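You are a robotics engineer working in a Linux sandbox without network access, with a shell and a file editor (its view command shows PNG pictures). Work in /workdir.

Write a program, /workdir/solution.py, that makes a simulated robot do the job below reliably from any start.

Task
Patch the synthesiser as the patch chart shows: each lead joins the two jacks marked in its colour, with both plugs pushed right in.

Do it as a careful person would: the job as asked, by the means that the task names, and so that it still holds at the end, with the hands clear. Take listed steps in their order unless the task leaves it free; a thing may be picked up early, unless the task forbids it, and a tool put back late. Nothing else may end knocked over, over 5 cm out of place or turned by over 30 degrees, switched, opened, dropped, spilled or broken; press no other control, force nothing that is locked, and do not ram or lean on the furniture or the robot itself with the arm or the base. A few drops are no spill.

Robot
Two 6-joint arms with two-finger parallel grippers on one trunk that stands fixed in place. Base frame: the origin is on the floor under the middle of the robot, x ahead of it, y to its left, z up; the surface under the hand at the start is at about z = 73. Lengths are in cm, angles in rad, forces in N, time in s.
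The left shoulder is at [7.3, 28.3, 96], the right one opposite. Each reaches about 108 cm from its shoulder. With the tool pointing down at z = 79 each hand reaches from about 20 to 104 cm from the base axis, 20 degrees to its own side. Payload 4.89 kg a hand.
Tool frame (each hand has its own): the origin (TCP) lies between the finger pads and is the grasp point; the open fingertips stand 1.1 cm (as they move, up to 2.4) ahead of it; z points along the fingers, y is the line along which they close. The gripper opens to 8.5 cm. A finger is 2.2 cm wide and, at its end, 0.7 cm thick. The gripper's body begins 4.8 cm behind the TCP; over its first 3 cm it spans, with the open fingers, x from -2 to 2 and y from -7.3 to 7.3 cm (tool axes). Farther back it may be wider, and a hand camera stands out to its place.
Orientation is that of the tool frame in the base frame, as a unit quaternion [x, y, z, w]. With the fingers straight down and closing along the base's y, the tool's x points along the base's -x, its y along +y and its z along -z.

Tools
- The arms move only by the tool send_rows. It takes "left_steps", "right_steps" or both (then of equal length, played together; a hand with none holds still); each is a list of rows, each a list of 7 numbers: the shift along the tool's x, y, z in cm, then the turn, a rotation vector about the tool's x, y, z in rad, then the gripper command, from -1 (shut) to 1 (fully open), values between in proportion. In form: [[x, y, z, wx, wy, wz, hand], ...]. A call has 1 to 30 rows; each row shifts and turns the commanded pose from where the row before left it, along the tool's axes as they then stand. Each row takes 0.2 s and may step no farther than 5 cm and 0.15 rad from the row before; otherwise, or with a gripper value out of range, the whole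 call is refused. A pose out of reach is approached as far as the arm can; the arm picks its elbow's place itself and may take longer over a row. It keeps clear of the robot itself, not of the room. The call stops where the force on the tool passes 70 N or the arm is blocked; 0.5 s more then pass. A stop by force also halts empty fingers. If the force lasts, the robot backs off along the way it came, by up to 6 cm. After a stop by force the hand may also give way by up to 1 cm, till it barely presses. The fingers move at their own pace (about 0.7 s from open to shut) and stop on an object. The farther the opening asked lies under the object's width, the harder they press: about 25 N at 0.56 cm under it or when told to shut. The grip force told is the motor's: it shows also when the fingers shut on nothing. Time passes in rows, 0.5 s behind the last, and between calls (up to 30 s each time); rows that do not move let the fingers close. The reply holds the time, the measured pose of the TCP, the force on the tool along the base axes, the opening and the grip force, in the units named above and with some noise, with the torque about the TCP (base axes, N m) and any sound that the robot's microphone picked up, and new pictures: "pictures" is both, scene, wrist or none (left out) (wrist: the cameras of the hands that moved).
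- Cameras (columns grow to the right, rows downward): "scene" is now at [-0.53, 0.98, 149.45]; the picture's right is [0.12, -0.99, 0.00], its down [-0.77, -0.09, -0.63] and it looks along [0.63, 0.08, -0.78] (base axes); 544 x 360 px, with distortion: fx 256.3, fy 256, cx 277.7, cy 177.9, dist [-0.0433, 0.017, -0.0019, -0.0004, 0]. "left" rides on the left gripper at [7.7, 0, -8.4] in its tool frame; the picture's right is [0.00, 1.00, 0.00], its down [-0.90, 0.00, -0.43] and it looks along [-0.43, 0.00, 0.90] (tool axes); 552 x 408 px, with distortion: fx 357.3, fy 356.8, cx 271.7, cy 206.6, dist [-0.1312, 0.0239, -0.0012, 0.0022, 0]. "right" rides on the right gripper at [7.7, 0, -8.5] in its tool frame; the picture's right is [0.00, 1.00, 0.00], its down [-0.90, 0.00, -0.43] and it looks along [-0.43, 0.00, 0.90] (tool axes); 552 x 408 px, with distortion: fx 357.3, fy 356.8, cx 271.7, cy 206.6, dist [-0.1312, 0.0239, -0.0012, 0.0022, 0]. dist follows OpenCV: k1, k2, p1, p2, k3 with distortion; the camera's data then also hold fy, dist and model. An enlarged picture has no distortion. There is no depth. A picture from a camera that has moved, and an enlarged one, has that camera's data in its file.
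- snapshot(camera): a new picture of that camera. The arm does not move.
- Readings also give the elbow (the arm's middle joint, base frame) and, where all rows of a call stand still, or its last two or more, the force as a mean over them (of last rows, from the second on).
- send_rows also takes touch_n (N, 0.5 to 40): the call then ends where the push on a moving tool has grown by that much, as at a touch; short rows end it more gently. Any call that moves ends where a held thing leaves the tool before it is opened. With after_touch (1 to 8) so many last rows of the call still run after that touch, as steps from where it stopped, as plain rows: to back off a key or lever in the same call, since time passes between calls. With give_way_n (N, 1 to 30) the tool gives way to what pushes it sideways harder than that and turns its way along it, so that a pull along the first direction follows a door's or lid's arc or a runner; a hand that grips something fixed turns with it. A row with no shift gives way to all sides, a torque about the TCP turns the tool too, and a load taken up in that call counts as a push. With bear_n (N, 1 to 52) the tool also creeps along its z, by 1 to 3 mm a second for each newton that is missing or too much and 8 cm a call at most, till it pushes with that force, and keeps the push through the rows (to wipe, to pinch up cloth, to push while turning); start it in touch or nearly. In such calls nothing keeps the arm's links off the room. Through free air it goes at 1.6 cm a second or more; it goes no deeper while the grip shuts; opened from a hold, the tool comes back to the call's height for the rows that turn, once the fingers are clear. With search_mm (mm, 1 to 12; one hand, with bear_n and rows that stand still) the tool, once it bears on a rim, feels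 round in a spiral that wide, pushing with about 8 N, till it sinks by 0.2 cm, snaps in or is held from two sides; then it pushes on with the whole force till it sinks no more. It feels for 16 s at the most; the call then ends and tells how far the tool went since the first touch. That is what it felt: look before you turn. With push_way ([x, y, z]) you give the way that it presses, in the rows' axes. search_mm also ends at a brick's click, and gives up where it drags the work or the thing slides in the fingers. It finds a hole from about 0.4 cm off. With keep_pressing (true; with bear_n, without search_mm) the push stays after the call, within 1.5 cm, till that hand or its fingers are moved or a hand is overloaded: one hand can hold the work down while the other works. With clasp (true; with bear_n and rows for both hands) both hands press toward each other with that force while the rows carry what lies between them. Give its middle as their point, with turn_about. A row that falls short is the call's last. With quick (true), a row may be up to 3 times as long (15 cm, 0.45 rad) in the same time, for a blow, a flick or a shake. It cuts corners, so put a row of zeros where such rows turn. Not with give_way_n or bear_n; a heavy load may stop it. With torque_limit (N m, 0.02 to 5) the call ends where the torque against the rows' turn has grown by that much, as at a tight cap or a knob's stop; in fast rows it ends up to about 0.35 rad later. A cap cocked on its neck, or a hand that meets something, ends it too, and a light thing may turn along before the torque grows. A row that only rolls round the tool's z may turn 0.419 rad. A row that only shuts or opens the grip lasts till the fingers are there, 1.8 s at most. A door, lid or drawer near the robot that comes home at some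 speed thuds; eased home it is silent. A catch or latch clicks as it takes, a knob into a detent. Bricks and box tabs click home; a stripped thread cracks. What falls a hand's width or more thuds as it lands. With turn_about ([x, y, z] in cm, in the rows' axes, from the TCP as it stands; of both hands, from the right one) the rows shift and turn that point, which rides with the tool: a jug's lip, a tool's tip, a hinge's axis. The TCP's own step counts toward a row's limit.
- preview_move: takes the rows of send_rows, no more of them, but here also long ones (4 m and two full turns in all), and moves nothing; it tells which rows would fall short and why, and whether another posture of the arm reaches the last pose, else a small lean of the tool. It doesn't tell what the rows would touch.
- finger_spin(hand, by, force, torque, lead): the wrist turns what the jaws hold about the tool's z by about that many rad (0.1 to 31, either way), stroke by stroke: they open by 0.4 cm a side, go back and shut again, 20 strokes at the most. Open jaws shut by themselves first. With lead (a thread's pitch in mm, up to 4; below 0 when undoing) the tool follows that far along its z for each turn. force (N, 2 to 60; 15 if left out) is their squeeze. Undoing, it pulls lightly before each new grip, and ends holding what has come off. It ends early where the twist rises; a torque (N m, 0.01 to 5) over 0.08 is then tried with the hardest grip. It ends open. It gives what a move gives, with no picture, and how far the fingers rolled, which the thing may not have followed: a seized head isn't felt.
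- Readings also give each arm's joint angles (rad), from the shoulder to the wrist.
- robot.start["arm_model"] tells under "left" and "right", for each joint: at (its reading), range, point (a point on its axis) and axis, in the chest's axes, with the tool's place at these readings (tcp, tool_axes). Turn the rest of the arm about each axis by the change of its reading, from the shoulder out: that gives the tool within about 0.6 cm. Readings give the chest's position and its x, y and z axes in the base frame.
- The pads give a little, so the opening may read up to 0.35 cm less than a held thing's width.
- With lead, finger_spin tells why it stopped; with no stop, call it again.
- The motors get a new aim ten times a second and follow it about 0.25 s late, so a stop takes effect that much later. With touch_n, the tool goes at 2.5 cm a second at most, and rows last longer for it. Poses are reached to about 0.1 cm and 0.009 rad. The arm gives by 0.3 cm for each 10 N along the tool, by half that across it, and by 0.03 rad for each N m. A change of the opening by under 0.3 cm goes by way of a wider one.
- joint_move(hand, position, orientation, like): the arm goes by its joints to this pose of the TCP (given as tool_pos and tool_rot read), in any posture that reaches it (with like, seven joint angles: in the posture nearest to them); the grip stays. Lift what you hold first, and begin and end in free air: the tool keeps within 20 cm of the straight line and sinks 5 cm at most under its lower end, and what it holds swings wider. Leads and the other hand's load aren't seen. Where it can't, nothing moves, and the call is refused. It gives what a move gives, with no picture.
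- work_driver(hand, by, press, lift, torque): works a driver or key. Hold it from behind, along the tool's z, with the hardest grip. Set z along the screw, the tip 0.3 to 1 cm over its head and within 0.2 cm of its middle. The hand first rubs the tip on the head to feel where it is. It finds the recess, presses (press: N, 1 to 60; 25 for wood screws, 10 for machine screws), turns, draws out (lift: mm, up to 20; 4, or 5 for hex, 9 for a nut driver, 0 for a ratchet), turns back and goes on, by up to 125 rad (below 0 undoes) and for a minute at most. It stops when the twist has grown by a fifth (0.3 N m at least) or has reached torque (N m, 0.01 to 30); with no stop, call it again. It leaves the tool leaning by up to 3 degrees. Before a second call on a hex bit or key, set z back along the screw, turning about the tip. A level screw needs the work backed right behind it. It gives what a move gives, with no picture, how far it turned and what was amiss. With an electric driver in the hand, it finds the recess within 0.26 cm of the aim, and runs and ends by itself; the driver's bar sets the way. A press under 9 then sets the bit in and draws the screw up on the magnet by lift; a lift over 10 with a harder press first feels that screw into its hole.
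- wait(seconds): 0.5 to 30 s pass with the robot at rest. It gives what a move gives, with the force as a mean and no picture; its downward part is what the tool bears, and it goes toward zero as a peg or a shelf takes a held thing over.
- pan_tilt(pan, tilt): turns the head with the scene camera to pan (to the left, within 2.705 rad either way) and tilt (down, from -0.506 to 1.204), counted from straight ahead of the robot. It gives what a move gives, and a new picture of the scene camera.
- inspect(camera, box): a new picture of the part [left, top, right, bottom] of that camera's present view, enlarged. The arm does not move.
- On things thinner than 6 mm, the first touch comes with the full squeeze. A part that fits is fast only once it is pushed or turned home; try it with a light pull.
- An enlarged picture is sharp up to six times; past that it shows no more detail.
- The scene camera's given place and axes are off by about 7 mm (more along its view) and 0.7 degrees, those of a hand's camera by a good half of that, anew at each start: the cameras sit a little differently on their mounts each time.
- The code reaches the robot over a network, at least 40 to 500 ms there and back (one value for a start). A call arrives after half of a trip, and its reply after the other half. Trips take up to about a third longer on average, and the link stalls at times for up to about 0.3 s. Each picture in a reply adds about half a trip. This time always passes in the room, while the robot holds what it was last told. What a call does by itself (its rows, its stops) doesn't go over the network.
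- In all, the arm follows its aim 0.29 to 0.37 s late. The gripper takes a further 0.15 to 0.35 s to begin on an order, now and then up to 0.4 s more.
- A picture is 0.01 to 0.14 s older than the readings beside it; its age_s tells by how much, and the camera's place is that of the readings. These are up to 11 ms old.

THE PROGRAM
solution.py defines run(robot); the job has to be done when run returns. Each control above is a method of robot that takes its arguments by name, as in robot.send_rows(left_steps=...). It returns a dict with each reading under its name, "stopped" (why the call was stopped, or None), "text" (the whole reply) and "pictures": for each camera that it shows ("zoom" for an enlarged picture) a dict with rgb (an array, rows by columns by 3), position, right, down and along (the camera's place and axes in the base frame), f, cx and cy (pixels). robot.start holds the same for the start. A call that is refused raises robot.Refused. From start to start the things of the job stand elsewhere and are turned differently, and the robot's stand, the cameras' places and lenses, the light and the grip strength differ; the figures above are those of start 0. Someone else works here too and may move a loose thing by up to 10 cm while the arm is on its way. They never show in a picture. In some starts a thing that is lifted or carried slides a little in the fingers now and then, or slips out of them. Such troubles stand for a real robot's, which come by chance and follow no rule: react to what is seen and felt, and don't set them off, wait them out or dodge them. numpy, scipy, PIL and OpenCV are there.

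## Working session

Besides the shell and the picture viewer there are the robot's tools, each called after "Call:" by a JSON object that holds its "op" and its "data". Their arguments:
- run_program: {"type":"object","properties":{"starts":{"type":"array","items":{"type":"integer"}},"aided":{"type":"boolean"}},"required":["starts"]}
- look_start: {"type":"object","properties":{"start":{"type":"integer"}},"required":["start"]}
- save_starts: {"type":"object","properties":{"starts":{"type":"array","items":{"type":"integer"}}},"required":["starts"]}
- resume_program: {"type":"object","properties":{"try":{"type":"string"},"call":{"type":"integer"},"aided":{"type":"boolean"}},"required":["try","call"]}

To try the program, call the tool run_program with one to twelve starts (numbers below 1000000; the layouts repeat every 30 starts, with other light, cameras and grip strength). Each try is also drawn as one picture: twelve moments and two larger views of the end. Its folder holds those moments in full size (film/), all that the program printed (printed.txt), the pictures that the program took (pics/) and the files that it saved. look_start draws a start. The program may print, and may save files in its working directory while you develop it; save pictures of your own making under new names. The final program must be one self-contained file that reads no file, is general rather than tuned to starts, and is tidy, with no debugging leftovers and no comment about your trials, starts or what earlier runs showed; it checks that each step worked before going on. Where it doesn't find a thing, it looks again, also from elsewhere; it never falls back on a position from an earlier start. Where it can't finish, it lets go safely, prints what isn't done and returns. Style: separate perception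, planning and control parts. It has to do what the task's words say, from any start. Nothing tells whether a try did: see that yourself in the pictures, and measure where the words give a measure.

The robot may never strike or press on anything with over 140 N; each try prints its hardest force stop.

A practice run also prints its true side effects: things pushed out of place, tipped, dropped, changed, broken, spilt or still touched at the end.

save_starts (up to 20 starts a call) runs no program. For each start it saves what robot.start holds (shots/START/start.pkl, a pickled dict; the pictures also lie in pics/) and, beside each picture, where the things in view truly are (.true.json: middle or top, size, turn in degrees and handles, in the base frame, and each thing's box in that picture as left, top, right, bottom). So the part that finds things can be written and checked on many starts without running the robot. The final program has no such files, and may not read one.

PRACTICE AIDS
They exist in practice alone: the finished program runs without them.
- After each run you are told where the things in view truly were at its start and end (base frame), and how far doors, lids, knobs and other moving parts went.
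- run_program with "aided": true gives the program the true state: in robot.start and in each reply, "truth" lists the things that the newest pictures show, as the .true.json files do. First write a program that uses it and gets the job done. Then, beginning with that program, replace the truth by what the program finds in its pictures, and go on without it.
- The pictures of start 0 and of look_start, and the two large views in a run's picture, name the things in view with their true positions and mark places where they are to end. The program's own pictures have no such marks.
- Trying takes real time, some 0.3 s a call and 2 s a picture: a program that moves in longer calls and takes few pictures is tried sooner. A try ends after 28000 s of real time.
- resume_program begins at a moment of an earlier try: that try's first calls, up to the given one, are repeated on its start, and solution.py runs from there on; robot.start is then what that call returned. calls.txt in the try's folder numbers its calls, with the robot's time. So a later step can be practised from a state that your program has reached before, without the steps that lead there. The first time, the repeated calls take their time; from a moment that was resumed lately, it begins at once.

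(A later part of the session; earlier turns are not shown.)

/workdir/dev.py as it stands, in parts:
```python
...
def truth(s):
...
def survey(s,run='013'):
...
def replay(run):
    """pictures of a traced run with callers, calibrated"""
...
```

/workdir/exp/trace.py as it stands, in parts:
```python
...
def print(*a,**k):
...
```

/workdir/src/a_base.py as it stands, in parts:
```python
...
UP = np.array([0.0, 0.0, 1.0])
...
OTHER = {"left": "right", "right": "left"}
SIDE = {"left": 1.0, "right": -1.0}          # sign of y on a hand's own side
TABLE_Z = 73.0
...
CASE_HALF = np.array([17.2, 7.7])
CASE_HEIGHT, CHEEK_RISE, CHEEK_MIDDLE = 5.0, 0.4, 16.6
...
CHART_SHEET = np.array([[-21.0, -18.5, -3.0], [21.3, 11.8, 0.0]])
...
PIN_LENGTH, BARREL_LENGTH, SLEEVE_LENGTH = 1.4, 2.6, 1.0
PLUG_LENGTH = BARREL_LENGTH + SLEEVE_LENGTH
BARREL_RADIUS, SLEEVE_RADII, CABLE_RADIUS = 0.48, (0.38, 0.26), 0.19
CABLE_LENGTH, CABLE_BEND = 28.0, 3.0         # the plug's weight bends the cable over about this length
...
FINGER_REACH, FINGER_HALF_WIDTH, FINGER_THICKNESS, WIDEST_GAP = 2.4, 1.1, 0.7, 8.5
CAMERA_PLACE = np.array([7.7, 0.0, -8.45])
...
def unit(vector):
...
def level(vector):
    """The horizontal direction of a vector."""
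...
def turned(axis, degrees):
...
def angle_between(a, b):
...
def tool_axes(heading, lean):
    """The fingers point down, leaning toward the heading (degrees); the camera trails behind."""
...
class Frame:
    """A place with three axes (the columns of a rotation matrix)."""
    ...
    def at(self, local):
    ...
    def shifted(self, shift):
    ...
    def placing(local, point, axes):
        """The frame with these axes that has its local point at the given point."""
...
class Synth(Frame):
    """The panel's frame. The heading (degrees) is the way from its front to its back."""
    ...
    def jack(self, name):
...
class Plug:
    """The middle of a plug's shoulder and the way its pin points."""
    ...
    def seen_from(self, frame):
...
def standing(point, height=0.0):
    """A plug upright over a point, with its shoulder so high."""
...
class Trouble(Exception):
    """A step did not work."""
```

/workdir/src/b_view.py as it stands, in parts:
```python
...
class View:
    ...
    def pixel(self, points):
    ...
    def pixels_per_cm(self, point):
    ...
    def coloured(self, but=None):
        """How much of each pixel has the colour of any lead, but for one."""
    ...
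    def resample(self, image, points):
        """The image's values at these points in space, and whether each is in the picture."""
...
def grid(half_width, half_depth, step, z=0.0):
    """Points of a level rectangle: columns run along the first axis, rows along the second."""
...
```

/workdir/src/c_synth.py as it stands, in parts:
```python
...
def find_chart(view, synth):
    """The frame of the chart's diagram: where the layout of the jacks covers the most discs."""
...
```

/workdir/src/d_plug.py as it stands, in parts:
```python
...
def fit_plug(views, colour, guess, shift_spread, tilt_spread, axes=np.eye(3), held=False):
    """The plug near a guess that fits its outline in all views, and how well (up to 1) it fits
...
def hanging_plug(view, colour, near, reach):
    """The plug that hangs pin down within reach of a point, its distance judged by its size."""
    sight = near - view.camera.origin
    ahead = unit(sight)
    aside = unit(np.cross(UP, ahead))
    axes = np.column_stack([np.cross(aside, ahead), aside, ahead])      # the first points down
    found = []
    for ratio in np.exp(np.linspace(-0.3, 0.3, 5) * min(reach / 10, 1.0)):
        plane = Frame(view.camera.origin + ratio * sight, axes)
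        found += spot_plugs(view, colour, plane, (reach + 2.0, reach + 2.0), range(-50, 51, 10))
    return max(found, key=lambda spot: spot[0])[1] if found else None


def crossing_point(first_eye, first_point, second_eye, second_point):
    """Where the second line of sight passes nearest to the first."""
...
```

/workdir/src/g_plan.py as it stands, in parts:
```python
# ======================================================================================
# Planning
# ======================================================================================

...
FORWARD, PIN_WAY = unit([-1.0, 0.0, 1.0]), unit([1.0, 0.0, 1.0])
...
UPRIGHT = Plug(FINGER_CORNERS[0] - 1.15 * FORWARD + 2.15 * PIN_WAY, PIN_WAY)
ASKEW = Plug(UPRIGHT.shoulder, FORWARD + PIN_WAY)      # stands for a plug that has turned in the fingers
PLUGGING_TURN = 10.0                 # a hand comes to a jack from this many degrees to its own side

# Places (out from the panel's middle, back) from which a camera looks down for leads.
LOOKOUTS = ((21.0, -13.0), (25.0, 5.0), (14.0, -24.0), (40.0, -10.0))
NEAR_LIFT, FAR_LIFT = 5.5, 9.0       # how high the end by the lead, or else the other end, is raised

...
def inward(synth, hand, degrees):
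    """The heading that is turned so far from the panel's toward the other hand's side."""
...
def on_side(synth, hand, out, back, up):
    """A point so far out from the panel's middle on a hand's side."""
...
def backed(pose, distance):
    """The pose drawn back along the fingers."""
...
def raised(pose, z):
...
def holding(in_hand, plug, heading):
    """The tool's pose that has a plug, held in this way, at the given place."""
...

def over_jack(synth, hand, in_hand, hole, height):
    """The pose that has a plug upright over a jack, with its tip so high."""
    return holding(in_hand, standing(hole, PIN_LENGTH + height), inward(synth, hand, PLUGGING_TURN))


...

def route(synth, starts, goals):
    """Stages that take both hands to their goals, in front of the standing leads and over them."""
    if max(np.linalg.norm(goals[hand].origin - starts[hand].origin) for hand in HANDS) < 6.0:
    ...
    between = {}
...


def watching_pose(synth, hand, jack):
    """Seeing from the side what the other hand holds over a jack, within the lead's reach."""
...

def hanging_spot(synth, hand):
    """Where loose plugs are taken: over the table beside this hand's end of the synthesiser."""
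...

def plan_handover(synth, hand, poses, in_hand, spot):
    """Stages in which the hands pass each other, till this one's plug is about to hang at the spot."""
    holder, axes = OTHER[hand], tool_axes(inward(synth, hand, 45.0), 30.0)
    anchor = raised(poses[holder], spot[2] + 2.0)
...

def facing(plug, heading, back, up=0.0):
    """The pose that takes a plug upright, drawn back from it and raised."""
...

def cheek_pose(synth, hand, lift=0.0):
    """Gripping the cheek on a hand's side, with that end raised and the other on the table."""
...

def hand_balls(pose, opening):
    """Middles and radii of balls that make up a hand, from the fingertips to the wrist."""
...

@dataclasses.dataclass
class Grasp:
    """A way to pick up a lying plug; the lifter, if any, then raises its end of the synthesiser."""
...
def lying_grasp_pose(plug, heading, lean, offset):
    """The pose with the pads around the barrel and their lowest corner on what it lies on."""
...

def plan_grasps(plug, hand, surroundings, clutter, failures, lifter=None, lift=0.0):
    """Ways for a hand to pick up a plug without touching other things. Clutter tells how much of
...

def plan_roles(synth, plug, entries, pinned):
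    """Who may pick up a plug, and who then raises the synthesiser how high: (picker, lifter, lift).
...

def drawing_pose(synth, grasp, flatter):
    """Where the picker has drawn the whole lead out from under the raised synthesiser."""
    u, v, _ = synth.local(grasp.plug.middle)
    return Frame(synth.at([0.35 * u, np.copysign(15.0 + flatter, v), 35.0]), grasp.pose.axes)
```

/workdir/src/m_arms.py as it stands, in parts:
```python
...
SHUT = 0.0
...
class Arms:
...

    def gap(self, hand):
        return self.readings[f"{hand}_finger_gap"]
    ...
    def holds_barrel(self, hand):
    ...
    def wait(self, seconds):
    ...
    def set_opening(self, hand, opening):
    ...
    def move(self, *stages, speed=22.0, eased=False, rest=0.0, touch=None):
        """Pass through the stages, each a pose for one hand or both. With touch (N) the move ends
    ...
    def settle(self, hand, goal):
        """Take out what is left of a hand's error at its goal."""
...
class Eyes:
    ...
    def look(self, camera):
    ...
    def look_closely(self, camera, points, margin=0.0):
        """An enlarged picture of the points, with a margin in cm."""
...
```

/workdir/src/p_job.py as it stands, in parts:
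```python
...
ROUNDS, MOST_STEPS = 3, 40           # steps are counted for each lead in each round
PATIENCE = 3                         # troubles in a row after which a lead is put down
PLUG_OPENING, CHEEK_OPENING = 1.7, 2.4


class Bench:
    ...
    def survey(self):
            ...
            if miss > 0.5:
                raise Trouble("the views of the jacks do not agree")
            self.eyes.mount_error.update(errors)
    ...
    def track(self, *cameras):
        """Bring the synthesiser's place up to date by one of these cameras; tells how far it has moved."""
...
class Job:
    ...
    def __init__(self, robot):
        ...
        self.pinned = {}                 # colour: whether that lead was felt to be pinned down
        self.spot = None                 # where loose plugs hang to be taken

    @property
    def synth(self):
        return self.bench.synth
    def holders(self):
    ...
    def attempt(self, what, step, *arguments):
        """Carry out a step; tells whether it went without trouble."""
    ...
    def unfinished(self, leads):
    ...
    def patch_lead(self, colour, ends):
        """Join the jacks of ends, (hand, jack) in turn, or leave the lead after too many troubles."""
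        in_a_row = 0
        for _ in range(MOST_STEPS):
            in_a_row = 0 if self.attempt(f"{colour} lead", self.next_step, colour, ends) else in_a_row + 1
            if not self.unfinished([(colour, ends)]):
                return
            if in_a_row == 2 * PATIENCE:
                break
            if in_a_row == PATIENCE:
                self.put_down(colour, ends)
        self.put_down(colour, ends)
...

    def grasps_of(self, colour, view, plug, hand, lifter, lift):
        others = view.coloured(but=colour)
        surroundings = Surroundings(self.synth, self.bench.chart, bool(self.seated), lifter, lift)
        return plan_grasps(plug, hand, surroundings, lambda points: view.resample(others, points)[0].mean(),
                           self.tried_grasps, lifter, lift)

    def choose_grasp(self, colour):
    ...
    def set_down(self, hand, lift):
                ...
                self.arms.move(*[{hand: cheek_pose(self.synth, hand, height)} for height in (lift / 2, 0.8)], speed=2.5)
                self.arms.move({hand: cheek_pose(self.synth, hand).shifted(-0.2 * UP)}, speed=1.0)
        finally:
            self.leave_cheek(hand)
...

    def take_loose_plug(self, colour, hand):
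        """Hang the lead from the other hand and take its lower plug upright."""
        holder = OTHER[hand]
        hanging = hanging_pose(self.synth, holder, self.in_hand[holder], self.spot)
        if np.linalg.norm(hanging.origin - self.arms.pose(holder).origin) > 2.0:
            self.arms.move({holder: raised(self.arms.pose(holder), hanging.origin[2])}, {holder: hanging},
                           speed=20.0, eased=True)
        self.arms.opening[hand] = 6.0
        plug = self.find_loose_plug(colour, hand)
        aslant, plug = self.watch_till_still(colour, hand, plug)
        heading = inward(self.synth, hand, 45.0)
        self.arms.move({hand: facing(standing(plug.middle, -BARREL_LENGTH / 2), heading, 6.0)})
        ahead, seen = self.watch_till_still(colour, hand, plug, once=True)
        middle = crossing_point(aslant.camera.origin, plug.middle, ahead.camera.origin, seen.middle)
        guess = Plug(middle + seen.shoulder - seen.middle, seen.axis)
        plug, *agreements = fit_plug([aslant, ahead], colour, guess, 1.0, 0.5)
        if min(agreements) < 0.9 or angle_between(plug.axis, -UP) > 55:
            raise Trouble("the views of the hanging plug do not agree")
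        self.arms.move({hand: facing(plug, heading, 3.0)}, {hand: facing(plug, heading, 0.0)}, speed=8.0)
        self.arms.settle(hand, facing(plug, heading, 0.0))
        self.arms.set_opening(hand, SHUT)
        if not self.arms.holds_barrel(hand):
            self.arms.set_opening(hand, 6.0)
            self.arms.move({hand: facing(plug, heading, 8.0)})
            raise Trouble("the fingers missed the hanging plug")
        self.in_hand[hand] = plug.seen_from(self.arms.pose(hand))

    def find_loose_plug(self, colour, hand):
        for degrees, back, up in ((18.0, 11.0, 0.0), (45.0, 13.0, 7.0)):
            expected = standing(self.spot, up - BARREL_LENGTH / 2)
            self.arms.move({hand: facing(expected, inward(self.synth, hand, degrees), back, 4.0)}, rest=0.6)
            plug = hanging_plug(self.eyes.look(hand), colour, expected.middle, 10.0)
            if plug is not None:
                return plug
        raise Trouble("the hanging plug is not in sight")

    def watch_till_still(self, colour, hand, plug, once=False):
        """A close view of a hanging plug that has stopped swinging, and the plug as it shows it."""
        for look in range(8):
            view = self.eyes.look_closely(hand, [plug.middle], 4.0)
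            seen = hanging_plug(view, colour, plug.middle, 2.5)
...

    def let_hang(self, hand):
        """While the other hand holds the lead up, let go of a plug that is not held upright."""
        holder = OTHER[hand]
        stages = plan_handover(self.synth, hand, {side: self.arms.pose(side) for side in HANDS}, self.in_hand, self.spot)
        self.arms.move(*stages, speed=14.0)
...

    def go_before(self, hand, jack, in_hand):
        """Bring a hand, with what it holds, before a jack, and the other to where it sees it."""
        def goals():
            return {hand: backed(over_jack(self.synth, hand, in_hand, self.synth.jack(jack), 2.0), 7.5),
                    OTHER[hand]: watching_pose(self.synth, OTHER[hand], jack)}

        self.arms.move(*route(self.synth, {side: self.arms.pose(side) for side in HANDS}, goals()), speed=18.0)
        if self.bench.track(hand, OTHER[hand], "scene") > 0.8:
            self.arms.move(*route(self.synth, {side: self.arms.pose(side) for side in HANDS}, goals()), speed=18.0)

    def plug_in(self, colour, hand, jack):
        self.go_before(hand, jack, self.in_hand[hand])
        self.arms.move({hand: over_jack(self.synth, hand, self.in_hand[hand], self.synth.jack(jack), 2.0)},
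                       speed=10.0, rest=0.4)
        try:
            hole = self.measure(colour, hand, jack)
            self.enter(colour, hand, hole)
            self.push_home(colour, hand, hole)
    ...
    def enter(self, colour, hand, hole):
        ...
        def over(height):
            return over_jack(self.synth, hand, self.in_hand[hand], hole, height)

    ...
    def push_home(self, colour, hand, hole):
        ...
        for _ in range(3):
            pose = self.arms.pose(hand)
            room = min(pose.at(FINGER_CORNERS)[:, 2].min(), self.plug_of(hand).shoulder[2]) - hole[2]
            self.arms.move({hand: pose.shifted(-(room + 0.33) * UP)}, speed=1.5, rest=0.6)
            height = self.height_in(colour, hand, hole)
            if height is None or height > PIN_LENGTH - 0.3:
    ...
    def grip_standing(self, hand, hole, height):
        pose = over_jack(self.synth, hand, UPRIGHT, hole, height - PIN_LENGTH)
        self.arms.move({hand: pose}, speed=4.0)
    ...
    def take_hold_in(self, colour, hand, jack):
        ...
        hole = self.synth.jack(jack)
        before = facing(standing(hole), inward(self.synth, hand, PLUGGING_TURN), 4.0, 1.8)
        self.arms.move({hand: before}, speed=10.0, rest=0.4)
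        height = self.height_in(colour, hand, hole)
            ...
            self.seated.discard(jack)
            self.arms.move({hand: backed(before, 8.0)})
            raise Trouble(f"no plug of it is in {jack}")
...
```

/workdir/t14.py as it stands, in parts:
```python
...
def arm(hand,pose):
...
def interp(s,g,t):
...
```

View /workdir/v/m.png

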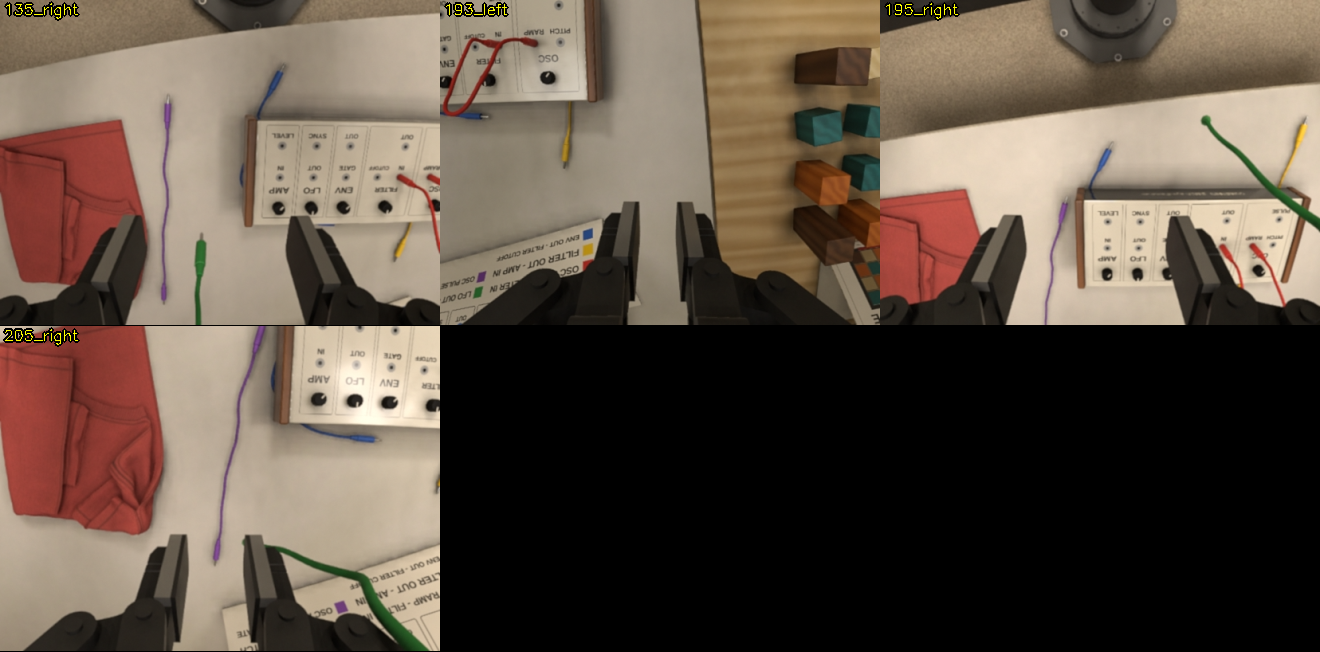

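```bash
cd /workdir && cat > t17.py <<'E'
from dev import *
import subprocess
fs=[]
for run in ('020_start1','020_start5'):
    L,sy,view,tool=replay(run); last=None
    for i,e in enumerate(L):
        m=[a for a in e['after'] if '!!' in a and ('not agree' in a or 'hanging plug is' in a)]
        if m:
            t=float(m[0][1:].split(']')[0].split()[1])
            if last is None or t-last>60:
                j=max(k for k in range(i+1) if L[k]['by']=='find_loose_plug')
                fs+=[L[j]['f'],e['f']]; print(run,m[0],L[j]['f'][-14:],e['f'][-14:],[a[14:160] for a in e['after'] if 'fit' in a][-1:])
            last=t
subprocess.run(['python3','mont.py','-c6','-w230']+fs[:24])
E
python3 t17.py
```

```text
020_start1 [581 1135.1] !! yellow lead: the views of the hanging plug do not agree /632_right.png s/637_zoom.png ['it take_loose_plug 2 yellow [51.95 17.32 92.22] [-0.03  0.69 -0.72] moved [-0.16 -0.27  0.02] ag 0.819 0.990 err [-0.01  0.06 -0.08] tilt 43.9/44']
020_start1 [632 1239.8] !! yellow lead: the hanging plug is out of sight s/685_left.png s/690_zoom.png []
020_start1 [669 1317.5] !! yellow lead: the views of the hanging plug do not agree /723_right.png s/728_zoom.png ['it take_loose_plug 2 yellow [56.26 24.35 93.16] [-0.2   0.83 -0.51] moved [-0.05 -0.05 -0.01] ag 0.992 0.987 err [-0.01  0.03 -0.08] tilt 59.0/58']
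020_start1 [831 1607.1] !! yellow lead: the views of the hanging plug do not agree /889_right.png s/894_zoom.png ['it take_loose_plug 2 yellow [51.16 17.43 93.51] [ 0.25  0.71 -0.65] moved [-0.23 -0.19 -0.13] ag 0.874 0.984 err [0.08 0.04 0.03] tilt 49.2/51']
020_start1 [966 1902.9] !! yellow lead: the views of the hanging plug do not agree 1027_right.png /1032_zoom.png ['it take_loose_plug 2 yellow [55.84 24.89 94.5 ] [-0.16  0.83 -0.53] moved [-0.07 -0.06 -0.01] ag 0.994 0.991 err [ 0.02 -0.02 -0.02] tilt 57.9/57']
020_start5 [341  659.8] !! purple lead: the hanging plug is not in sight s/386_left.png s/386_left.png []
020_start5 [378  742.0] !! purple lead: the hanging plug is not in sight s/425_left.png s/425_left.png []
020_start5 [412  816.0] !! purple lead: the hanging plug is not in sight s/461_left.png s/461_left.png []
020_start5 [884 1676.6] !! purple lead: the hanging plug is out of sight s/945_left.png s/946_zoom.png []
020_start5 [1221 2302.2] !! purple lead: the views of the hanging plug do not agree /1284_left.png /1289_zoom.png ['fit take_loose_plug 2 purple [ 49.93 -21.87  93.64] [-0.82  0.23 -0.53] moved [ 0.08 -0.05  0.08] ag 0.967 0.919 err [ 0.13 -0.12  0.12] tilt 58.0']
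020_start5 [1257 2379.2] !! purple lead: the views of the hanging plug do not agree /1321_left.png /1326_zoom.png ['fit take_loose_plug 2 purple [ 40.24 -19.7   94.51] [ 0.58  0.59 -0.55] moved [ 0.1  -0.09 -0.03] ag 0.996 0.998 err [ 0.1  -0.05  0.02] tilt 56.3']
020_start5 [1394 2645.8] !! purple lead: the views of the hanging plug do not agree 1460_right.png /1465_zoom.png ['fit take_loose_plug 2 purple [59.42 24.47 94.46] [ 0.32 -0.05 -0.94] moved [0.12 0.26 0.33] ag 0.431 0.848 err [0.06 0.12 0.5 ] tilt 19.1/63']
020_start5 [1466 2794.1] !! purple lead: the hanging plug is not in sight 1538_right.png 1538_right.png []
```

View /workdir/v/m.png

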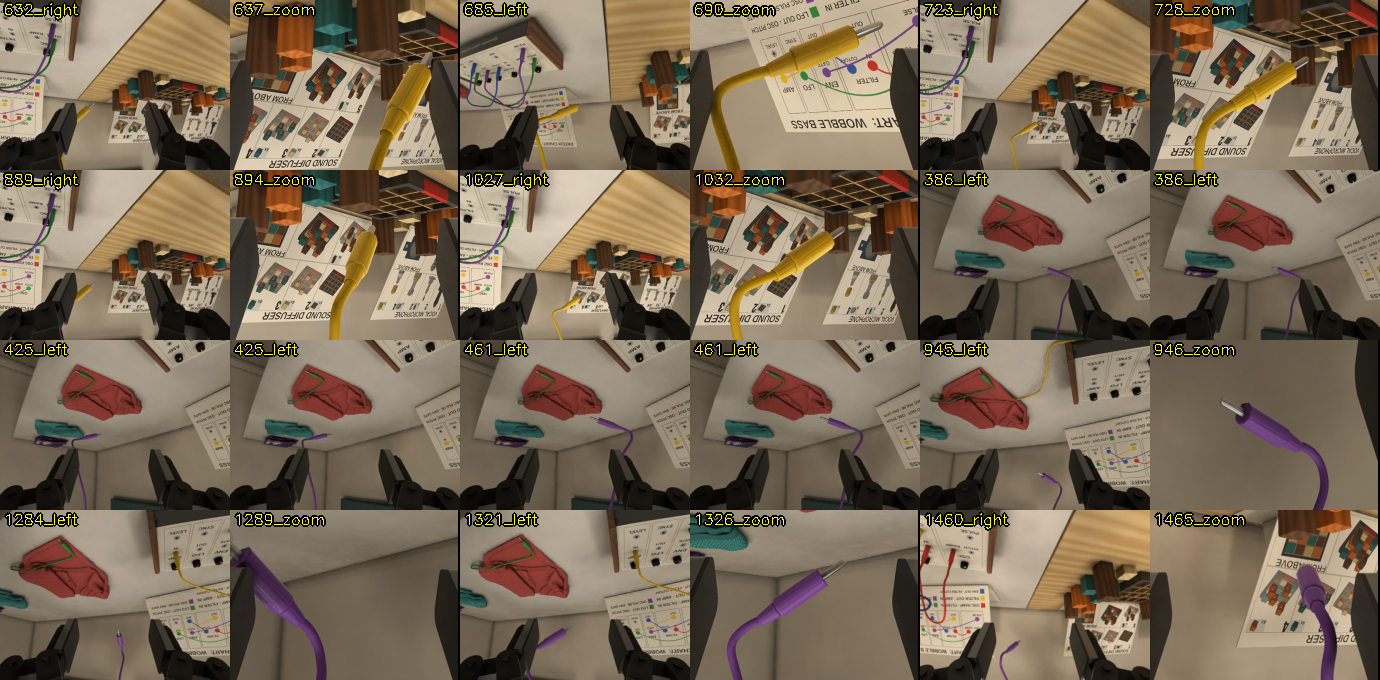

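```bash
cd /workdir && mkdir -p old && cp -r src old/src_020 && cat > src/f_reach.py <<'E'


# ======================================================================================
# Planning: room for the arms
# ======================================================================================

# The left arm; the right one is its mirror image. Shapes are sets of balls (x, y, z, radius).
ARM_BASE = np.array([6.0, 42.0, 96.0])
UPPER_ARM, FOREARM, WRIST_OFFSET, WRIST_LINK, HAND_LENGTH = 42.5, 39.2, 13.4, 10.0, 24.2
SELF_MARGIN, MUTUAL_MARGIN = 4.0, 2.0        # the robot keeps an arm this far from itself and from the other


def rod(start, end, radius, spacing=3.0):
    middles = np.linspace(start, end, int(np.linalg.norm(end - start) / spacing) + 2)
    return np.column_stack([middles, np.full(len(middles), radius)])


def gap_between(balls, others):
    return np.min(np.linalg.norm(balls[:, None, :3] - others[:, :3], axis=-1) - balls[:, 3:] - others[:, 3])


def hand_shape(pose, opening):
    """The fingers, the gripper's body and the camera."""
    pad = opening / 2
    finger = [(0.7, pad + 0.35, 2.0, 0.45), (-0.7, pad + 0.35, 2.0, 0.45), (0.55, pad + 0.55, 0.4, 0.75),
              (-0.55, pad + 0.55, 0.4, 0.75), (0.0, pad + 1.0, -1.9, 1.35), (0.0, pad / 2 + 2.7, -4.2, 1.9),
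              (0.0, 4.4, -6.6, 2.1)]
    balls = np.array([(x, side * y, z, radius) for x, y, z, radius in finger for side in (-1, 1)]
                     + [(0.0, 0.0, z, 4.2) for z in (-9.5, -13.0)] + [(*CAMERA_PLACE, 2.9)])
    return np.column_stack([pose.at(balls[:, :3]), balls[:, 3]])


class Arm:
    """The shape of an arm, elbow up, with its tool at a pose."""

    def __init__(self, hand, pose, opening=2.4):
        base, centre = ARM_BASE * [1.0, SIDE[hand], 1.0], pose.at([0.0, 0.0, -HAND_LENGTH])
        radius = np.linalg.norm((centre - base)[:2])
        swing = np.degrees(np.arcsin(min(WRIST_OFFSET / radius, 1.0)))
        hinge = turned(UP, SIDE[hand] * swing - 90.0) @ level(centre - base)
        offset, link = SIDE[hand] * WRIST_OFFSET * hinge, np.cross(hinge, pose.axes[:, 2])
        knuckle = centre - WRIST_LINK * unit(link)
        span = knuckle - offset - base
        length = np.linalg.norm(span)
        cosine = np.clip((UPPER_ARM ** 2 + length ** 2 - FOREARM ** 2) / (2 * UPPER_ARM * length), -1.0, 1.0)
        elbow = base + UPPER_ARM * turned(hinge, np.degrees(np.arccos(cosine))) @ unit(span)

        upper = np.vstack([rod(base - 10.0 * UP, base, 6.0), rod(base, base + 1.18 * offset, 6.0),
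                           rod(base + offset, elbow + offset, 5.0), rod(elbow, elbow + offset, 5.5)])
        wrist = np.vstack([rod(knuckle - 1.1 * offset, knuckle, 4.0), rod(knuckle, centre, 4.0),
                           rod(pose.at([0.0, 0.0, -2.0 - HAND_LENGTH]), pose.at([0.0, 0.0, -16.0]), 4.2)])
        self.hand = hand_shape(pose, opening)
        self.end = np.vstack([wrist, self.hand])
        self.links = np.vstack([upper, rod(elbow, base + span, 3.8), wrist])
        self.room = min(gap_between(upper, self.end) - SELF_MARGIN, UPPER_ARM + FOREARM - 1.0 - length,
                        radius - WRIST_OFFSET, 20.0 * (np.linalg.norm(link) - 0.25),
                        0.1 * (160.0 - angle_between(link, -pose.axes[:, 0])))


def room_in(*stages):
    """How far the arms are, at the worst of these stages, from meeting or reaching their limits."""
    rooms = []
    for stage in stages:
        arms = [Arm(hand, pose) for hand, pose in stage.items()]
        rooms += [arm.room for arm in arms]
        for one, other in itertools.permutations(arms, 2):
            rooms += [gap_between(one.links, np.vstack([other.links, other.hand])) - MUTUAL_MARGIN,
                      gap_between(one.hand, other.hand) + 2.0]
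    return min(rooms)


def first_with_room(options, room_of, enough):
    """The first option that leaves enough room, or else the one that leaves the most."""
    return max(options, key=lambda option: min(room_of(option), enough))


class Surroundings:
    """The table, the synthesiser with the leads that stand in it, and the chart."""

    def __init__(self, synth, chart, patched, lift=0.0):
        top = CHEEK_RISE + min(lift, NEAR_LIFT)
        self.boxes = [(synth, [*-CASE_HALF, -CASE_HEIGHT], [*CASE_HALF, top]),
                      (synth, [-12.0, 3.7, 0.0], [13.6, 5.5, top + 1.2]), (chart, *CHART_SHEET)]
        if patched:
            self.boxes.append((synth, [-13.5, -5.5, 0.0], [13.5, 2.0, 13.0]))

    def clearance(self, arm):
        middles, radii = arm.end[:, :3], arm.end[:, 3]
        gaps = [np.min((middles[:, 2] - radii)[radii > 2.5]) - TABLE_Z]
        for frame, low, high in self.boxes:
            local = frame.local(middles)
            gaps.append(np.min(np.linalg.norm(local - np.clip(local, low, high), axis=1) - radii))
        return min(gaps)
E
python3 - <<'E'
import re
p='/workdir/src/g_plan.py'; s=open(p).read()
s=s.replace('''# Planning
# ====''','''# Planning: poses and grasps
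# ====''')
s=s.replace('''PLUGGING_TURN = 10.0                 # a hand comes to a jack from this many degrees to its own side
''','''
# Headings, in degrees toward the other hand's side, the best first.
PLUGGING_TURNS = (10.0, 0.0, -10.0, 22.0, -22.0, -32.0)
HOLDING_TURNS, TAKING_TURN = (45.0, 85.0, 10.0), 45.0
''')
s=s.replace('''def over_jack(synth, hand, in_hand, hole, height):
    """The pose that has a plug upright over a jack, with its tip so high."""
    return holding(in_hand, standing(hole, PIN_LENGTH + height), inward(synth, hand, PLUGGING_TURN))
''','''def over_jack(in_hand, hole, height, heading):
    """The pose that has a plug upright over a jack, with its tip so high."""
    return holding(in_hand, standing(hole, PIN_LENGTH + height), heading)


def leaving(pose):
    """The poses by which an open hand leaves a standing plug."""
    clear = pose.shifted(1.8 * UP - 4.0 * level(-pose.axes[:, 0]))
    return clear, backed(clear, 7.0)


def plugging_heading(synth, hand, jack, taken):
    """The heading with which a hand comes to a jack, seeing it past the plugs in the taken ones."""
    def room(heading):
        hole = synth.jack(jack)
        ahead = Frame(hole, turned(UP, heading)).local([synth.jack(other) for other in taken] or np.zeros((0, 3)))
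        hidden = np.any((ahead[:, 0] < -2.0) & (np.abs(ahead[:, 1]) < 1.2))
        farthest = leaving(over_jack(UPRIGHT, hole, -PIN_LENGTH, heading))[1]
        return room_in({hand: farthest, OTHER[hand]: watching_pose(synth, OTHER[hand], jack)}) - 10.0 * hidden

    return first_with_room([inward(synth, hand, turn) for turn in PLUGGING_TURNS], room, 3.5)
''')
a=s.index('def route('); b=s.index('def watching_pose')
s=s[:a]+'''def route(synth, starts, goals, height):
    """Stages that take both hands to their goals, so high over the panel and from the front."""
    if max(np.linalg.norm(goals[hand].origin - starts[hand].origin) for hand in HANDS) < 6.0:
        return [goals]
    between = {}
    for hand in HANDS:
        u, v, z = synth.local(goals[hand].origin)
        between[hand] = Frame(synth.at([u, min(v, -10.5), max(z, height)]), goals[hand].axes)
    return [{hand: raised(starts[hand], synth.origin[2] + height - 4.0) for hand in HANDS}, between, goals]


'''+s[b:]
a=s.index('def hanging_spot('); b=s.index('def plan_handover')
s=s[:a]+'''def hanging_spot(synth, side):
    """Where loose plugs are taken: over the table beside one end of the synthesiser."""
    def room(spot):
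        return room_in(*({OTHER[hand]: hanging_pose(synth, OTHER[hand], UPRIGHT, spot), hand: pose}
                         for hand in HANDS for pose in (*peering_poses(synth, hand, spot),
                                                        facing(synth, hand, spot, TAKING_TURN, 0.0))))

    return first_with_room([on_side(synth, side, 25.0, back, 13.0) for back in (2, 6, 10, -2, 14, 18, -6)], room, 5.0)


def hanging_pose(synth, hand, in_hand, spot, turn=HOLDING_TURNS[0]):
    """The pose in which a hand holds one plug so that the other hangs at the spot."""
    axes = tool_axes(inward(synth, hand, turn), 30.0)
    way_out = -axes @ in_hand.axis
    half = np.radians(angle_between(way_out, -UP)) / 2
    drop = CABLE_LENGTH + PLUG_LENGTH - BARREL_LENGTH / 2 - 2 * CABLE_BEND * (1 - np.cos(half))
    sleeve_end = spot + drop * UP - 2 * CABLE_BEND * np.sin(half) * level(way_out)
    return Frame.placing(in_hand.along(-PLUG_LENGTH), sleeve_end, axes)


def short_of(pose, distance):
    """The pose drawn back square from the plug that it would hold upright."""
    return pose.shifted(-distance * pose.axes @ FORWARD)


def facing(synth, hand, middle, turn, distance):
    """The pose so far short of a plug that hangs straight, with its middle at a point."""
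    return short_of(holding(UPRIGHT, standing(middle, -BARREL_LENGTH / 2), inward(synth, hand, turn)), distance)


def peering_poses(synth, hand, middle):
    """Two poses from which a hand sees a hanging plug."""
    return facing(synth, hand, middle + 4.0 * UP, 14.0, 11.0), facing(synth, hand, middle + 2.0 * UP, TAKING_TURN, 8.0)


def plan_taking(synth, surroundings, hand, plug, holder_pose):
    """The pose that takes a hanging plug upright, clear of its cable, however that is kinked;
    None if there is none."""
    kink = plug.along(-PLUG_LENGTH - 1.0)
    cable = rod(kink, kink + 15.0 * UP - 1.5 * plug.axis * [1, 1, 0], CABLE_RADIUS, 1.0)
    usual = holding(UPRIGHT, plug, inward(synth, hand, TAKING_TURN))

    def room(pose):
        arms = [Arm(hand, short_of(pose, distance), TAKING_OPENING) for distance in (0.0, 4.0, 8.0)]
        return min(room_in(*({hand: short_of(pose, distance), OTHER[hand]: holder_pose} for distance in (0.0, 8.0))),
                   *(surroundings.clearance(arm) + 2.0 for arm in arms), *(gap_between(arm.hand, cable) for arm in arms),
                   *(np.min(arm.end[:, 2] - arm.end[:, 3]) - TABLE_Z - 10.0 for arm in arms))

    best = first_with_room([Frame.placing(UPRIGHT.shoulder, plug.shoulder, turned(plug.axis, degrees) @ usual.axes)
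                            for degrees in sorted(range(-100, 101, 10), key=abs)], room, 1.5)
    return best if room(best) > 0.2 else None


'''+s[b:]
a=s.index('def facing(plug'); b=s.index('def cheek_pose')
s=s[:a]+s[b:]
a=s.index('def hand_balls'); b=s.index('@dataclasses.dataclass')
s=s[:a]+s[b:]
a=s.index('def plan_grasps'); b=s.index('def plan_roles')
s=s[:a]+'''def plan_grasps(synth, surroundings, plug, role, clutter, failures):
    """Ways to pick up a plug without touching other things. Clutter tells how much of some
    points on the table other leads or cloth cover; failures are grasps that did not work."""
    grasps, (hand, lifter, lift) = [], role
    lifting = [{lifter: cheek_pose(synth, lifter, height)} for height in (0.0, lift)] if lifter else [{}]
    along = np.degrees(np.arctan2(plug.axis[1], plug.axis[0]))
    headings = [heading for heading in (along - 180, along, along + 180) if abs(heading) < 110]
    for heading, lean in itertools.product(headings, (0, 15, 25, 35, -15, -30)):
        usual = lying_grasp_pose(plug, heading, lean, 0.0)
        room = room_in({hand: backed(usual, 14.0)}, {hand: raised(usual, TABLE_Z + CABLE_LENGTH)},
                       *({hand: usual, **other} for other in lifting))
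        repeats = sum(1.0 / (1.0 + np.linalg.norm(usual.at(CAMERA_PLACE) - failed.pose.at(CAMERA_PLACE)))
                      for failed in failures)
        for offset, opening in itertools.product((0.0, 0.6, -0.6), (2.4, 1.7)) if room > 1.0 else ():
            pose = lying_grasp_pose(plug, heading, lean, offset)
            clearance = surroundings.clearance(Arm(hand, pose, opening))
            swept = Frame(plug.middle + offset * plug.axis, turned(UP, heading)).at(grid(1.3, opening / 2 + 0.9, 0.1))
            cost = (8.0 * clutter(swept) - min(clearance, 1.5) + 0.012 * abs(lean) + 0.3 * abs(offset) - 0.2 * opening
                    + 0.15 * max(8.0 - room, 0.0) + 0.25 * lift + 2.0 * repeats)
            if clearance > 0.15:
                grasps.append(Grasp(hand, plug, pose, opening, lifter, lift, cost))
    return grasps


'''+s[b:]
a=s.index('def drawing_pose')
s=s[:a]+'''def drawing_pose(synth, grasp, flatter):
    """Where the picker has drawn the whole lead out from under the raised synthesiser."""
    u, v, _ = synth.local(grasp.plug.middle)
    start, lifting = grasp.pose, cheek_pose(synth, grasp.lifter, grasp.lift + 2.5)

    def room(end):
        return room_in(*({grasp.hand: Frame(origin, start.axes), grasp.lifter: lifting}
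                         for origin in np.linspace(start.origin, end, 5)[1:]))

    ends = [synth.at([0.35 * u + SIDE[grasp.lifter] * away, np.copysign(15.0 + flatter, v), 35.0])
            for away in (0.0, 5.0, 10.0, 15.0, 20.0)]
    return Frame(first_with_room(ends, room, 3.0), start.axes)
'''
s=s.replace("NEAR_LIFT, FAR_LIFT = 5.5, 9.0 ","PLUG_OPENING, CHEEK_OPENING, TAKING_OPENING = 1.7, 2.4, 6.0\nNEAR_LIFT, FAR_LIFT = 5.5, 9.0 ")
s=s.replace("holder, axes = OTHER[hand], tool_axes(inward(synth, hand, 45.0), 30.0)","holder, axes = OTHER[hand], tool_axes(inward(synth, hand, HOLDING_TURNS[0]), 30.0)")
open(p,'w').write(s)

p='/workdir/src/d_plug.py'; s=open(p).read()
s=s.replace('range(-50, 51, 10)','range(-100, 101, 10)').replace('The plug that hangs pin down within','The plug that hangs within')
open(p,'w').write(s)

p='/workdir/src/p_job.py'; s=open(p).read()
def R(a,b,n=1):
    global s
    assert s.count(a)>=1,a
    s=s.replace(a,b)
R("PLUG_OPENING, CHEEK_OPENING = 1.7, 2.4\n","")
R('''        self.spot = None                 # where loose plugs hang to be taken
''','''        self.spot = None                 # where loose plugs hang to be taken
        self.heading = None              # with which a hand comes to its jack
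        self.troubles = 0                # in a row, with the present lead
''')
R('''        in_a_row = 0
        for _ in range(MOST_STEPS):
            in_a_row = 0 if self.attempt(f"{colour} lead", self.next_step, colour, ends) else in_a_row + 1
            if not self.unfinished([(colour, ends)]):
                return
            if in_a_row == 2 * PATIENCE:
                break
            if in_a_row == PATIENCE:
''','''        self.troubles = 0
        for _ in range(MOST_STEPS):
            self.troubles = 0 if self.attempt(f"{colour} lead", self.next_step, colour, ends) else self.troubles + 1
            if not self.unfinished([(colour, ends)]):
                return
            if self.troubles == 2 * PATIENCE:
                break
            if self.troubles == PATIENCE:
''')
R('''    def grasps_of(self, colour, view, plug, hand, lifter, lift):
        others = view.coloured(but=colour)
        surroundings = Surroundings(self.synth, self.bench.chart, bool(self.seated), lifter, lift)
        return plan_grasps(plug, hand, surroundings, lambda points: view.resample(others, points)[0].mean(),
                           self.tried_grasps, lifter, lift)
''','''    def surroundings(self, lift=0.0):
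        return Surroundings(self.synth, self.bench.chart, bool(self.seated), lift)

    def grasps_of(self, colour, view, plug, hand, lifter, lift):
        others = view.coloured(but=colour)
        return plan_grasps(self.synth, self.surroundings(lift), plug, (hand, lifter, lift),
                           lambda points: view.resample(others, points)[0].mean(), self.tried_grasps)
''')
R('''                self.arms.move({hand: cheek_pose(self.synth, hand).shifted(-0.2 * UP)}, speed=1.0)
''','''                self.arms.move({hand: cheek_pose(self.synth, hand).shifted(-1.0 * UP)}, speed=1.0, touch=7.0)
''')
a=s.index('    def take_loose_plug'); b=s.index('    def watch_till_still')
s=s[:a]+'''    def take_loose_plug(self, colour, hand):
        """Hang the lead from the other hand and take its lower plug upright."""
        holder = OTHER[hand]
        self.hang_lead(holder, HOLDING_TURNS[self.troubles % len(HOLDING_TURNS)])
        plug = self.see_loose_plug(colour, hand)
        pose = plan_taking(self.synth, self.surroundings(), hand, plug, self.arms.pose(holder))
        if pose is None:
            raise Trouble("the hanging plug points the wrong way")
        self.arms.opening[hand] = TAKING_OPENING
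        self.arms.move({hand: short_of(pose, 8.0)})
        self.arms.move({hand: short_of(pose, 3.0)}, {hand: pose}, speed=8.0)
        self.arms.settle(hand, pose)
        self.arms.set_opening(hand, SHUT)
        if not self.arms.holds_barrel(hand):
            self.arms.set_opening(hand, TAKING_OPENING)
            self.arms.move({hand: short_of(pose, 8.0)})
            raise Trouble("the fingers missed the hanging plug")
        self.in_hand[hand] = plug.seen_from(self.arms.pose(hand))

    def hang_lead(self, holder, turn):
        hanging = hanging_pose(self.synth, holder, self.in_hand[holder], self.spot, turn)
        if np.linalg.norm(hanging.origin - self.arms.pose(holder).origin) > 2.0 or turn != HOLDING_TURNS[0]:
            self.arms.move({holder: raised(self.arms.pose(holder), hanging.origin[2])}, {holder: hanging},
                           speed=20.0, eased=True)

    def see_loose_plug(self, colour, hand):
        """The hanging plug, from two sides."""
        self.arms.opening[hand] = WIDEST_GAP
        aslant, plug = self.watch_till_still(colour, hand, self.find_loose_plug(colour, hand))
        self.arms.move({hand: peering_poses(self.synth, hand, plug.middle)[1]})
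        ahead, seen = self.see_closely(colour, hand, plug, 4.5)
        middle = crossing_point(aslant.camera.origin, plug.middle, ahead.camera.origin, seen.middle)
        guess = Plug(middle + seen.shoulder - seen.middle, seen.axis)
        plug, in_aslant, in_ahead = fit_plug([aslant, ahead], colour, guess, 1.0, 0.8)
        if in_aslant < 0.8 or in_ahead < 0.9:
            raise Trouble("the views of the hanging plug do not agree")
        return plug

    def find_loose_plug(self, colour, hand):
        for expected in (self.spot, self.spot + 8.0 * UP):
            self.arms.move({hand: peering_poses(self.synth, hand, expected)[0]}, rest=0.6)
            plug = hanging_plug(self.eyes.look(hand), colour, expected, 10.0)
            if plug is not None:
                return plug
        raise Trouble("the hanging plug is not in sight")

    def see_closely(self, colour, hand, plug, reach):
        """A close view of a hanging plug that is within reach of where it was, and the plug in it."""
        view = self.eyes.look_closely(hand, [plug.middle], reach + 1.5)
        seen = hanging_plug(view, colour, plug.middle, reach)
        if seen is None:
            raise Trouble("the hanging plug is out of sight")
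        return view, fit_plug([view], colour, seen, 1.0, 0.3)[0]

'''+s[b:]
a=s.index('    def watch_till_still'); b=s.index('    def let_hang')
s=s[:a]+'''    def watch_till_still(self, colour, hand, plug):
        view, plug = self.see_closely(colour, hand, plug, 3.0)
        for _ in range(8):
            self.arms.wait(0.7)
            before = view.pixel(plug.middle)
            later, plug = self.see_closely(colour, hand, plug, 3.0)
            swing = np.linalg.norm(view.pixel(plug.middle) - before) / view.pixels_per_cm(plug.middle)
            view = later
            if swing < 0.15:
                break
        return view, plug

'''+s[b:]
R("        self.arms.set_opening(hand, 6.0)\n        release","        self.arms.set_opening(hand, TAKING_OPENING)\n        release")
a=s.index('    def go_before'); b=s.index('        try:\n            hole = self.measure')
s=s[:a]+'''    def go_before(self, hand, jack, in_hand):
        """Bring a hand, with what it holds, before a jack, and the other to where it sees it."""
        for _ in range(2):
            self.heading = plugging_heading(self.synth, hand, jack, self.seated - {jack})
            goals = {hand: backed(over_jack(in_hand, self.synth.jack(jack), 2.0, self.heading), 7.5),
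                     OTHER[hand]: watching_pose(self.synth, OTHER[hand], jack)}
            height = 24.0 if len(self.holders()) == 2 else 13.0
            self.arms.move(*route(self.synth, self.arms.poses(), goals, height), speed=18.0)
            if self.bench.track(hand, OTHER[hand], "scene") < 0.8:
                return
        raise Trouble("the synthesiser keeps moving")

    def plug_in(self, colour, hand, jack):
        self.go_before(hand, jack, self.in_hand[hand])
        self.arms.move({hand: over_jack(self.in_hand[hand], self.synth.jack(jack), 2.0, self.heading)},
                       speed=10.0, rest=0.4)
'''+s[b:]
R("{side: self.arms.pose(side) for side in HANDS}, self.in_hand","self.arms.poses(), self.in_hand")
R("return over_jack(self.synth, hand, self.in_hand[hand], hole, height)","return over_jack(self.in_hand[hand], hole, height, self.heading)")
R("over_jack(self.synth, hand, UPRIGHT, hole, height - PIN_LENGTH)","over_jack(UPRIGHT, hole, height - PIN_LENGTH, self.heading)")
R('''        pose = self.arms.pose(hand)
        clear = pose.shifted(1.8 * UP - 4.0 * level(-pose.axes[:, 0]))
        self.arms.move({hand: clear}, {hand: backed(clear, 8.0)}, speed=10.0)
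''','''        self.arms.move(*({hand: pose} for pose in leaving(self.arms.pose(hand))), speed=10.0)
''')
R('''        before = facing(standing(hole), inward(self.synth, hand, PLUGGING_TURN), 4.0, 1.8)
''','''        before, away = leaving(over_jack(UPRIGHT, hole, -PIN_LENGTH, self.heading))
''')
R("self.arms.move({hand: backed(before, 8.0)})","self.arms.move({hand: away})")
open(p,'w').write(s)
p='/workdir/src/m_arms.py'; s=open(p).read()
R('''    def gap(self, hand):''','''    def poses(self):
        return {hand: self.pose(hand) for hand in HANDS}

    def gap(self, hand):''')
open(p,'w').write(s)
E
cat > t15.py <<'E'
from dev import *
from t14 import interp
D=sum((pickle.load(open(f'runs/022_start{s}/D.pkl','rb')) for s in (8,29)),[])
t0=time.time(); ok=[];bad=[]
for st,go,t in D:
    r=room_in(*[{h:interp(Frame(*st[h]),Frame(*go[h]),s) if h in go else Frame(*st[h]) for h in HANDS} for s in (0.6,0.8,1)])
    (bad if 'short' in t else ok).append((r,t[45:100]))
print(time.time()-t0,len(D)); print(np.percentile([r for r,_ in ok],[0,1,3,5,10,25,50])); print([(round(r,1),t[:32]) for r,t in sorted(bad)[-10:]])
E
python3 t15.py
```

```text
12.524547815322876 1100
[-8.65 -1.42  0.33  1.36  3.27  6.34  9.04]
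[(np.float64(0.2), "e arm would meet the robot's bod"), (np.float64(0.2), " arm would meet the robot's body"), (np.float64(0.2), " arm would meet the robot's body"), (np.float64(0.7), " arm would meet the robot's body"), (np.float64(1.0), " arm would meet the robot's body"), (np.float64(1.2), " arm would meet the robot's body"), (np.float64(1.2), ' arm would meet the other arm; s'), (np.float64(1.3), " arm would meet the robot's body"), (np.float64(1.4), " arm would meet the robot's body"), (np.float64(1.8), ' arm would meet the other arm; s')]
```

```bash
cd /workdir && ls runs/*/views.pkl | sed 's/runs.//;s/.views.pkl//' | tr '\n' ' '; cat exp/survey.py
```

```text
013_start1 013_start11 013_start14 013_start4 def run(robot):
    import pickle
    arms=Arms(robot); eyes=Eyes(robot,arms); D={}
    synth=find_case(View(robot.start['pictures']['scene']))
    def cam(p,axes): return Frame.placing(CAMERA_PLACE,p,axes)
    TIP=np.array([1.94,0,4.03])
    arms.move({h:Frame([52,SIDE[h]*45,112],tool_axes(0,0)) for h in HANDS})
    D['scene']=eyes.look('scene')
    D['chart']=eyes.look_closely('scene',synth.at([[-24,18,-5],[24,18,-5],[-24,38,20],[24,38,20]]))
    H=synth.heading
    arms.move({h:cam(synth.at([-SIDE[h]*21,-13,37]),tool_axes(H,-8)) for h in HANDS})
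    for h in HANDS: D['near',h]=eyes.look(h)
    arms.move({h:Frame.placing(TIP,synth.at([-SIDE[h]*10,-9,14]),tool_axes(H-SIDE[h]*15,35)) for h in HANDS})
    for h in HANDS: D['front',h]=eyes.look(h)
    arms.move({h:Frame.placing(TIP,synth.at([-SIDE[h]*15,-5,9]),tool_axes(H-SIDE[h]*65,35)) for h in HANDS})
    for h in HANDS: D['side',h]=eyes.look(h)
    print(arms.readings['time_s'],[arms.readings[h+'_joint angles'] for h in HANDS])
    pickle.dump({k:v.picture for k,v in D.items()},open('views.pkl','wb'))
```

```bash
cd /workdir && python3 - <<'E'
s=open('dry.py').read()
s=s.replace("sy,V=survey(s); F=","sy=Synth(*pickle.load(open('synths.pkl','rb'))[s]); F=")
s=s.replace("B.chart=find_chart(V['scene'],sy)","""B.chart=Frame(sy.at([0,42.3,11.45]),sy.axes@turned([1,0,0],60))
    T=truth(s)
    def plugs(view,c,*a):
        L=[t for t in T if t['name']==c+' patch lead'][0]; out=[]
        for t in T:
            if t['name']==c+' patch plug':
                k=np.array(L['corners']); ax=level(t['centre']-k[np.argmin(np.linalg.norm(k-t['centre'],axis=1))]); p=Plug(np.r_[t['centre'][:2],73.48]+1.1*ax,ax)
                if not np.all(np.abs(sy.local(p.middle)[:2])<CASE_HALF) and not any(np.linalg.norm(q.shoulder-p.shoulder)<1 for q in out): out.append(p)
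        return out
    def entries(view,c,sy):
        k=np.array([t for t in T if t['name']==c+' patch lead'][0]['corners']); P=sy.local(np.linspace(k[0],k[2],50)); return P[np.all(np.abs(P[:,:2])<CASE_HALF,1)]
    globals().update(lying_plugs=plugs,entries_under=entries)
    class NV:
        def coloured(s,but): return 0
        def resample(s,a,b): return np.zeros(3),0""")
s=s.replace("yield V['near',h],","yield NV(),").replace('mp.Pool(4)','mp.Pool(2)')
open('dry.py','w').write(s)
E
time OMP_NUM_THREADS=1 python3 dry.py 10
```

```text
multiprocessing.pool.RemoteTraceback: 
"""
Traceback (most recent call last):
  File "/workdir/dry.py", line 69, in one
    J.run(); del globals()['print']
    ~~~~~^^
  File "/workdir/src/p_job.py", line 183, in run
    self.patch_lead(colour, ends)
    ~~~~~~~~~~~~~~~^^^^^^^^^^^^^^
  File "/workdir/src/p_job.py", line 206, in patch_lead
    self.troubles = 0 if self.attempt(f"{colour} lead", self.next_step, colour, ends) else self.troubles + 1
                         ~~~~~~~~~~~~^^^^^^^^^^^^^^^^^^^^^^^^^^^^^^^^^^^^^^^^^^^^^^^^
  File "/workdir/src/p_job.py", line 164, in attempt
    step(*arguments)
    ~~~~^^^^^^^^^^^^
  File "/workdir/src/p_job.py", line 225, in next_step
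    self.pick_up(colour)
    ~~~~~~~~~~~~^^^^^^^^
  File "/workdir/src/p_job.py", line 261, in pick_up
    grasp = self.choose_grasp(colour)
  File "/workdir/src/p_job.py", line 291, in choose_grasp
    plugs = lying_plugs(view, colour, middle, (36.0, 32.0), self.bench.chart)
  File "/workdir/src/d_plug.py", line 116, in lying_plugs
    for _, guess in spot_plugs(view, colour, Frame(middle, np.eye(3)), half_size, range(0, 360, 10)):
                    ~~~~~~~~~~^^^^^^^^^^^^^^^^^^^^^^^^^^^^^^^^^^^^^^^^^^^^^^^^^^^^^^^^^^^^^^^^^^^^^^
  File "/workdir/src/d_plug.py", line 24, in spot_plugs
    plan = np.multiply(*view.resample(view.likeness[colour], plane.at(area)))
                                      ^^^^^^^^^^^^^
AttributeError: 'NV' object has no attribute 'likeness'
"""

The above exception was the direct cause of the following exception:

Traceback (most recent call last):
  File "/workdir/dry.py", line 75, in <module>
    for r in P.starmap(one,[(s,tilt) for s in ss]): print(r)
             ~~~~~~~~~^^^^^^^^^^^^^^^^^^^^^^^^^^^^
AttributeError: 'NV' object has no attribute 'likeness'

real	0m2.580s
user	0m2.623s
sys	0m0.508s
```

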